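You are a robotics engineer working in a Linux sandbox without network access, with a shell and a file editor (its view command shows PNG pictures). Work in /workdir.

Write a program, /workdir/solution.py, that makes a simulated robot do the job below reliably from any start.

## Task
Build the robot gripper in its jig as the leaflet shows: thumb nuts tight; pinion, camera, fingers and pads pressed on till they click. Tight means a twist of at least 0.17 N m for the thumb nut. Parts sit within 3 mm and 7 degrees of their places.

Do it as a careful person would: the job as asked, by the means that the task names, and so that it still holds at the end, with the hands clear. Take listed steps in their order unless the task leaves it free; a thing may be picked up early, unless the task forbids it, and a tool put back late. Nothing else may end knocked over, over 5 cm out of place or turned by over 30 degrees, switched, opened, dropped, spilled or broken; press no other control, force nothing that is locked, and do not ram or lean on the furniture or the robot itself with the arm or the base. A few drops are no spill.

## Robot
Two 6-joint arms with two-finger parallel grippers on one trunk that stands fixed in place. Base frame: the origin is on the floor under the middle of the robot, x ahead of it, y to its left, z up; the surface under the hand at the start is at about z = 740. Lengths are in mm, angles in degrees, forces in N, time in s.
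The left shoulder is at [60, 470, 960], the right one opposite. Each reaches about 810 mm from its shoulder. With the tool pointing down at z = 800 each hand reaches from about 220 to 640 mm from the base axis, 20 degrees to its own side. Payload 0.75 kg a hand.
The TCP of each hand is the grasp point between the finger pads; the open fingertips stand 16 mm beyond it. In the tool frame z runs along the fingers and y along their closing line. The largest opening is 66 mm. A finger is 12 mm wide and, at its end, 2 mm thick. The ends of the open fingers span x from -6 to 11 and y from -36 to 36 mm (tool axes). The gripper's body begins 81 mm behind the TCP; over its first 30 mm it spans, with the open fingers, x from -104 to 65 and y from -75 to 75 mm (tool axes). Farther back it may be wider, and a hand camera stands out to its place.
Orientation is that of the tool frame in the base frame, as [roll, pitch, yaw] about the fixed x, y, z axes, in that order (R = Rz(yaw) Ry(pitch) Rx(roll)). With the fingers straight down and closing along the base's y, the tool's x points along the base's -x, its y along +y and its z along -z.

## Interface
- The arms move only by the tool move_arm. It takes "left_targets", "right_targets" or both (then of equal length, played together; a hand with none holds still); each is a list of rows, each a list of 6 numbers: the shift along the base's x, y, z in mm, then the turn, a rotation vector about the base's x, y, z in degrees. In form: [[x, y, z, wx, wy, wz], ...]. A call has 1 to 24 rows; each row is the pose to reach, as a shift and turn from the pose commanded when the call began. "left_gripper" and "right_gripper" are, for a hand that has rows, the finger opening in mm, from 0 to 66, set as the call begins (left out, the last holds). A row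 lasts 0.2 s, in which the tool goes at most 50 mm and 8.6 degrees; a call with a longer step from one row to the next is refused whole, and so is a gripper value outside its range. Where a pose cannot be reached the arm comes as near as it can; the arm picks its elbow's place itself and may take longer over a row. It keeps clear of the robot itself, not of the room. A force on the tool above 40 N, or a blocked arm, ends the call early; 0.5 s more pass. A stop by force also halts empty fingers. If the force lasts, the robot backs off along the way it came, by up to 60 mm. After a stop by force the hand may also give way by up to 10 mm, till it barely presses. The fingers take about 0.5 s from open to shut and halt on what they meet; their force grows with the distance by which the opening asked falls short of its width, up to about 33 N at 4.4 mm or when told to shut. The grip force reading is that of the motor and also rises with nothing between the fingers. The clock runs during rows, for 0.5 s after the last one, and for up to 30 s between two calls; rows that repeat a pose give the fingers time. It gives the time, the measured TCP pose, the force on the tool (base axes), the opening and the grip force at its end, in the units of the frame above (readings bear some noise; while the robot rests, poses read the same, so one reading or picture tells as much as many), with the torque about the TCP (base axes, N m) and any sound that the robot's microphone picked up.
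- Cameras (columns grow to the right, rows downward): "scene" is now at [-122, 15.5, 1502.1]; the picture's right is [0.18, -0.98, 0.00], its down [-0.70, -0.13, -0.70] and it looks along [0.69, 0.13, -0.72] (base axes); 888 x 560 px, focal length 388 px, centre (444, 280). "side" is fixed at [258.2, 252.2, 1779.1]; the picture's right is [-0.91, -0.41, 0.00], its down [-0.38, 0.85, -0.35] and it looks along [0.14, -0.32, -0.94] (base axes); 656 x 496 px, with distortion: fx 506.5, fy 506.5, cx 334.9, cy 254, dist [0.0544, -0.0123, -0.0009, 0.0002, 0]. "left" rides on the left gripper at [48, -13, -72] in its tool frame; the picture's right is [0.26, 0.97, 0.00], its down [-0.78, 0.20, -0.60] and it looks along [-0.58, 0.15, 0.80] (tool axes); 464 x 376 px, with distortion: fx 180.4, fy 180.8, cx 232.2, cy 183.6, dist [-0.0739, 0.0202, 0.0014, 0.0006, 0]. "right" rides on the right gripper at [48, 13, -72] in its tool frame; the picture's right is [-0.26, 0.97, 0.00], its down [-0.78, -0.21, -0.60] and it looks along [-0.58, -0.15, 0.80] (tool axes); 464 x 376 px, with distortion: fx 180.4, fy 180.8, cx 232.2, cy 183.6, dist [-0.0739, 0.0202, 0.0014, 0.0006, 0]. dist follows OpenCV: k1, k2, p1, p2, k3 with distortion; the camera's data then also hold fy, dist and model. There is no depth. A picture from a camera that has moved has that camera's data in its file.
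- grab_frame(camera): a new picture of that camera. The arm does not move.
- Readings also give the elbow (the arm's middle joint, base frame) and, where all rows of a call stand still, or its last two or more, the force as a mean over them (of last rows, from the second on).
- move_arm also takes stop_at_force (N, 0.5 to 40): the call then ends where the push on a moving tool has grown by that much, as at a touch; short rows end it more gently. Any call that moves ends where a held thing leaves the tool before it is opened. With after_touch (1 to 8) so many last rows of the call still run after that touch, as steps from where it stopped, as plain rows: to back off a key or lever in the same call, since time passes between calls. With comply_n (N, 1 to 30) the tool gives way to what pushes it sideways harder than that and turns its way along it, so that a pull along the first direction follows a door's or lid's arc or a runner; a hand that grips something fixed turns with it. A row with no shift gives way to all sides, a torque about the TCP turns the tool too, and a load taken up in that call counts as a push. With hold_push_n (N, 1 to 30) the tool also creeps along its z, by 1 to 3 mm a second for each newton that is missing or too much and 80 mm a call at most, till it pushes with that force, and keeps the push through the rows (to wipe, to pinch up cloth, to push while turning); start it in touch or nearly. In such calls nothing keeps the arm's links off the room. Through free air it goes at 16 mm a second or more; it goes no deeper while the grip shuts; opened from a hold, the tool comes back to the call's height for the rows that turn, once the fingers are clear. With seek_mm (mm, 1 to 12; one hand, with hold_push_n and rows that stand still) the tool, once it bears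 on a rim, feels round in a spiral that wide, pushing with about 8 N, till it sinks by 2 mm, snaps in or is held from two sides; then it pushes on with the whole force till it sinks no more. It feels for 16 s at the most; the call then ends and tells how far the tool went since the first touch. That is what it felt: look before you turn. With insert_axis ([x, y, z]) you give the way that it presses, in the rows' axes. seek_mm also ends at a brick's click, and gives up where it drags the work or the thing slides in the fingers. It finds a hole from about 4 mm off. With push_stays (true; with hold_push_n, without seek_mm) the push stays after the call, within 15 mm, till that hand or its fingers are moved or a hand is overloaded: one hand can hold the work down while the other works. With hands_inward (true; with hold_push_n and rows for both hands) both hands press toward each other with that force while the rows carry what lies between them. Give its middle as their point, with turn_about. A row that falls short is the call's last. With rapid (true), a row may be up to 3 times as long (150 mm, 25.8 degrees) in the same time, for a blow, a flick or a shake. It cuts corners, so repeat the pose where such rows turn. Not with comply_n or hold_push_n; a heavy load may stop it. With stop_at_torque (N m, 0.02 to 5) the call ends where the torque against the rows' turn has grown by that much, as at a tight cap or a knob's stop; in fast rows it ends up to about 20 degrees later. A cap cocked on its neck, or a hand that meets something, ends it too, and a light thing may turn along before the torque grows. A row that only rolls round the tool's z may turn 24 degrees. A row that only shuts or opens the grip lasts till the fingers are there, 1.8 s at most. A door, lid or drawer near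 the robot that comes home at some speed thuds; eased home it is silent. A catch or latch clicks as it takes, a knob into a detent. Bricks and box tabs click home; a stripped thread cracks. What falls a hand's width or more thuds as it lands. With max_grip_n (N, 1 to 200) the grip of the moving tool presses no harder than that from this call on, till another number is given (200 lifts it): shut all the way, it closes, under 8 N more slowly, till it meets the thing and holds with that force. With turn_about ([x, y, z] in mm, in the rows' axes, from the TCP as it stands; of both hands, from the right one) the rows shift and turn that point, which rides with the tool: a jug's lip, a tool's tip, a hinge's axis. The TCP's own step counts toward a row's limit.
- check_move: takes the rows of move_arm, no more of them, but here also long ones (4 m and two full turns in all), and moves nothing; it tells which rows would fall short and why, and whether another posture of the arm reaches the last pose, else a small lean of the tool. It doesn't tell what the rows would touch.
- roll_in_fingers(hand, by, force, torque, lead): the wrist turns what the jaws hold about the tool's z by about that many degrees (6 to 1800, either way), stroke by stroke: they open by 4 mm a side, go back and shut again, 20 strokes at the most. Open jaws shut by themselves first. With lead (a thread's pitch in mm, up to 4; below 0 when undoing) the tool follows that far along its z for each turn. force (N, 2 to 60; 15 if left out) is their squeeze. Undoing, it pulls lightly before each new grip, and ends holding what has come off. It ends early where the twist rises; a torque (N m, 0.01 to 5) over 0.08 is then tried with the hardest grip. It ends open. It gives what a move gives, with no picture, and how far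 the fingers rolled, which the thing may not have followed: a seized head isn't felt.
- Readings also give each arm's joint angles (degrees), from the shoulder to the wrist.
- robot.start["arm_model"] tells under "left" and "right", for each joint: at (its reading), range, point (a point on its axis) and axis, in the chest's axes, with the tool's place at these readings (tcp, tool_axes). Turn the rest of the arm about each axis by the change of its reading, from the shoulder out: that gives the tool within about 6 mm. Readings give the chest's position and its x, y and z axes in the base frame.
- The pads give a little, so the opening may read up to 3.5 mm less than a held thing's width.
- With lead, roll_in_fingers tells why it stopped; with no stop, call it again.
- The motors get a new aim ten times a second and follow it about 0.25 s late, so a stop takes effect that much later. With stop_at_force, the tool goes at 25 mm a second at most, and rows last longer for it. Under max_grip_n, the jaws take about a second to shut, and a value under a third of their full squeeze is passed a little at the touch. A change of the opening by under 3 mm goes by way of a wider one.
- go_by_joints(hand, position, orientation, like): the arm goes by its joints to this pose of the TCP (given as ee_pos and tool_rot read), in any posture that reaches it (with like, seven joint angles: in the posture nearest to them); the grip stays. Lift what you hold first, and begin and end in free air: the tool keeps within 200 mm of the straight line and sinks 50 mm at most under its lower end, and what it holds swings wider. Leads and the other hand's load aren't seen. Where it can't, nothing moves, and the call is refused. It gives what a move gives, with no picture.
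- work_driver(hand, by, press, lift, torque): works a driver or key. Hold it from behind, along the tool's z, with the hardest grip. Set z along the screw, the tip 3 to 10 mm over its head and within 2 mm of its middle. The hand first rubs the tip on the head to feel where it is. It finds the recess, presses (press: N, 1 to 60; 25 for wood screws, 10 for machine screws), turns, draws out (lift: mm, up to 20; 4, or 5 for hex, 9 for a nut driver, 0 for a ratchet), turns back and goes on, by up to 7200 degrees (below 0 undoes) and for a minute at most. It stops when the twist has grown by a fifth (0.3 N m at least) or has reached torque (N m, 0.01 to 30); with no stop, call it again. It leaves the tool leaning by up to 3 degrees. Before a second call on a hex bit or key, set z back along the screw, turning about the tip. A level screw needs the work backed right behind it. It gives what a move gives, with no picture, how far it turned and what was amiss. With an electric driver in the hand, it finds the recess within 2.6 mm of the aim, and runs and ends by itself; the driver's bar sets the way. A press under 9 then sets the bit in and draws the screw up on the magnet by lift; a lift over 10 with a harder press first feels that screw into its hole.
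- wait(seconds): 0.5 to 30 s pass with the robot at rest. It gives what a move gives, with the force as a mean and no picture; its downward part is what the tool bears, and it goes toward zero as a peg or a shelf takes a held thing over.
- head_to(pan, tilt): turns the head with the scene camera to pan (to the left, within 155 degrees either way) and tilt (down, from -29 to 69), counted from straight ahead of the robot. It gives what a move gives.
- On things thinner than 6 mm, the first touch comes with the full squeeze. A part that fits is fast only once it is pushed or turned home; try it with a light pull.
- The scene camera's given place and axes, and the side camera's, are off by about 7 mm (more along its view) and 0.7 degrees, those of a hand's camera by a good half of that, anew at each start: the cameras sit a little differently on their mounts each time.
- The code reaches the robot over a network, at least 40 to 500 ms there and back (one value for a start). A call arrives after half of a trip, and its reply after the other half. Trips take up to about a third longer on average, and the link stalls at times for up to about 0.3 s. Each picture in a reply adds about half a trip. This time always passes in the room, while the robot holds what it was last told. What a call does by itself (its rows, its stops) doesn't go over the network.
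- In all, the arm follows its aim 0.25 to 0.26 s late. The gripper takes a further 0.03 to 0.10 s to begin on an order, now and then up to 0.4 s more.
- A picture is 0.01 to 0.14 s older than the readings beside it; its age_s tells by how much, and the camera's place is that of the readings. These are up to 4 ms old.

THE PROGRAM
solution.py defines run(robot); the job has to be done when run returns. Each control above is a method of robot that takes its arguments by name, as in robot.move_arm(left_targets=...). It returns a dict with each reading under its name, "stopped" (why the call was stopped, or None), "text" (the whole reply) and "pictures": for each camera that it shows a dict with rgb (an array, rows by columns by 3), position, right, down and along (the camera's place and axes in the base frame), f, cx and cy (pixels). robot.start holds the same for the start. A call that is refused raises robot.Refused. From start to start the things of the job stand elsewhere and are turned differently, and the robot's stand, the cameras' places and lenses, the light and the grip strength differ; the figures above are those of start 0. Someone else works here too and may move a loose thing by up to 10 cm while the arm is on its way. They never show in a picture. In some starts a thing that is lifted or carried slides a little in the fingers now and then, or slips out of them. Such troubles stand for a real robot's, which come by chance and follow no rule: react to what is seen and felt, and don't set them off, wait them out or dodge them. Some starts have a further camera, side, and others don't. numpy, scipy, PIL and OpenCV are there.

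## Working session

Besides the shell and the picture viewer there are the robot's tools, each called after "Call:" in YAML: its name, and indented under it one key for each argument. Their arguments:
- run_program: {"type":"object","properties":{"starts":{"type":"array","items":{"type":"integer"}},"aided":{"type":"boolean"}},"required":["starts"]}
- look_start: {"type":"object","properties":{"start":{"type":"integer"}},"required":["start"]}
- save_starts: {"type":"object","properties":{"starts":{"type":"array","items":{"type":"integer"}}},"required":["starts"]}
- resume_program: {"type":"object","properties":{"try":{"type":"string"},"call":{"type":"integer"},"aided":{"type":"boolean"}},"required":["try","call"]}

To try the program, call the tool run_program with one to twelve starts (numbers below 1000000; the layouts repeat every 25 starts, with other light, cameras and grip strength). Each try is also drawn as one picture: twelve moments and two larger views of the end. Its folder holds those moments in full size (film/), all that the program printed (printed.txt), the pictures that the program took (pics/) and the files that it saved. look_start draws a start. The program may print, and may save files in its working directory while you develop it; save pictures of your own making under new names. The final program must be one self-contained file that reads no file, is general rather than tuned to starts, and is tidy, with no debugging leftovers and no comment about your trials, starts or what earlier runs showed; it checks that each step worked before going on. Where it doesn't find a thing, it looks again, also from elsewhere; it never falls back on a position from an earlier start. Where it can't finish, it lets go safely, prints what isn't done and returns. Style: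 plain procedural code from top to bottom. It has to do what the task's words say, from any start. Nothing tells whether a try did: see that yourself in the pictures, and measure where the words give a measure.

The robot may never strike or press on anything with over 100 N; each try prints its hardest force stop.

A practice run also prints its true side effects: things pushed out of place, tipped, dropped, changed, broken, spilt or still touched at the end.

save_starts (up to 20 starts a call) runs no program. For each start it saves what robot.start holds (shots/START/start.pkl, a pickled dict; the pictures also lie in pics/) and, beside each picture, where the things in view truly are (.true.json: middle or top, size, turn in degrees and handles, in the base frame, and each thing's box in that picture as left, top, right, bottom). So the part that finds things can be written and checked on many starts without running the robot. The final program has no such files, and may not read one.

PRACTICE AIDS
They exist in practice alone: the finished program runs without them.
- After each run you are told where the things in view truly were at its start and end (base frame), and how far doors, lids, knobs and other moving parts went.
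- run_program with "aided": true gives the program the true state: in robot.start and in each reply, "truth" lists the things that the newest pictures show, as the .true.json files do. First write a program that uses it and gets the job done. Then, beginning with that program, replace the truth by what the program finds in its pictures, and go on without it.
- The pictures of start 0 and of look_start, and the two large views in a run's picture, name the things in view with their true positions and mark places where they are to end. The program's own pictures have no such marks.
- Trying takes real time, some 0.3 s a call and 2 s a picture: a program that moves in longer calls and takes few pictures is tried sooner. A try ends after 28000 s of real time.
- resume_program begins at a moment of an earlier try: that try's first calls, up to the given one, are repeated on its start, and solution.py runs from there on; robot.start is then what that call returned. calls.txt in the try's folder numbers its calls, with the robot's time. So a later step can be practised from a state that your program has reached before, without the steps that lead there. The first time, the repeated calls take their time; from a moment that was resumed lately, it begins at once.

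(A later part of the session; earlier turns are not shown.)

View /tmp/m.png

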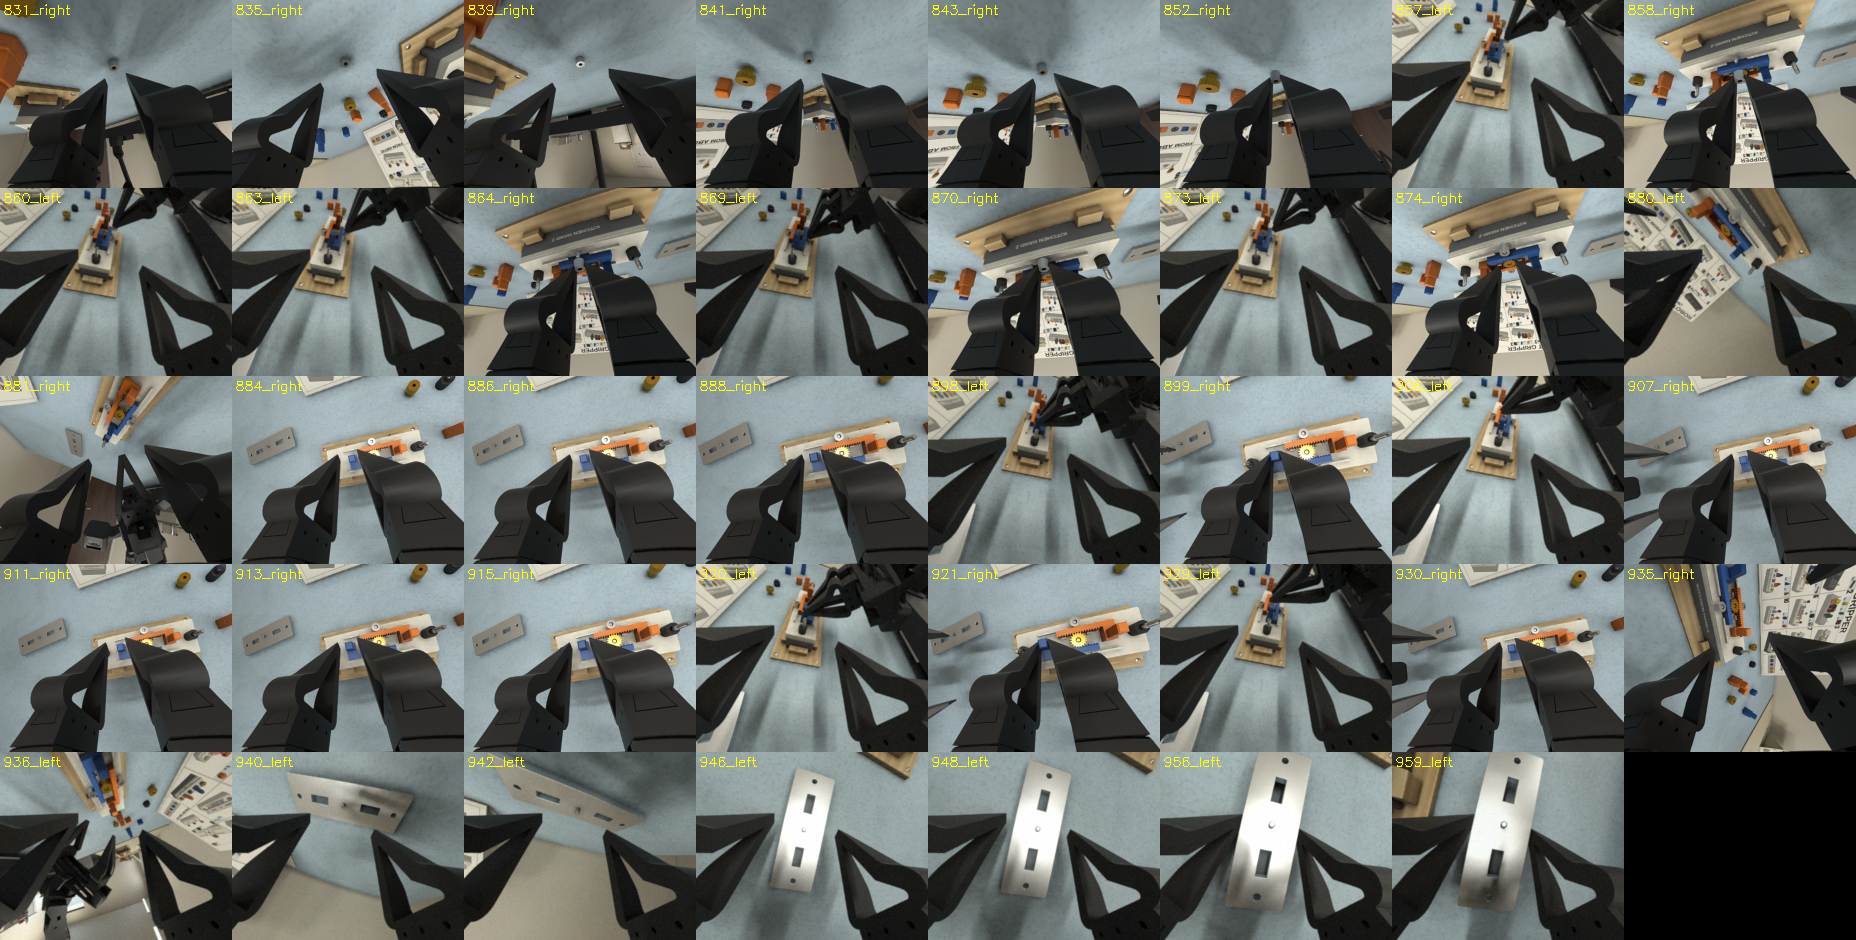

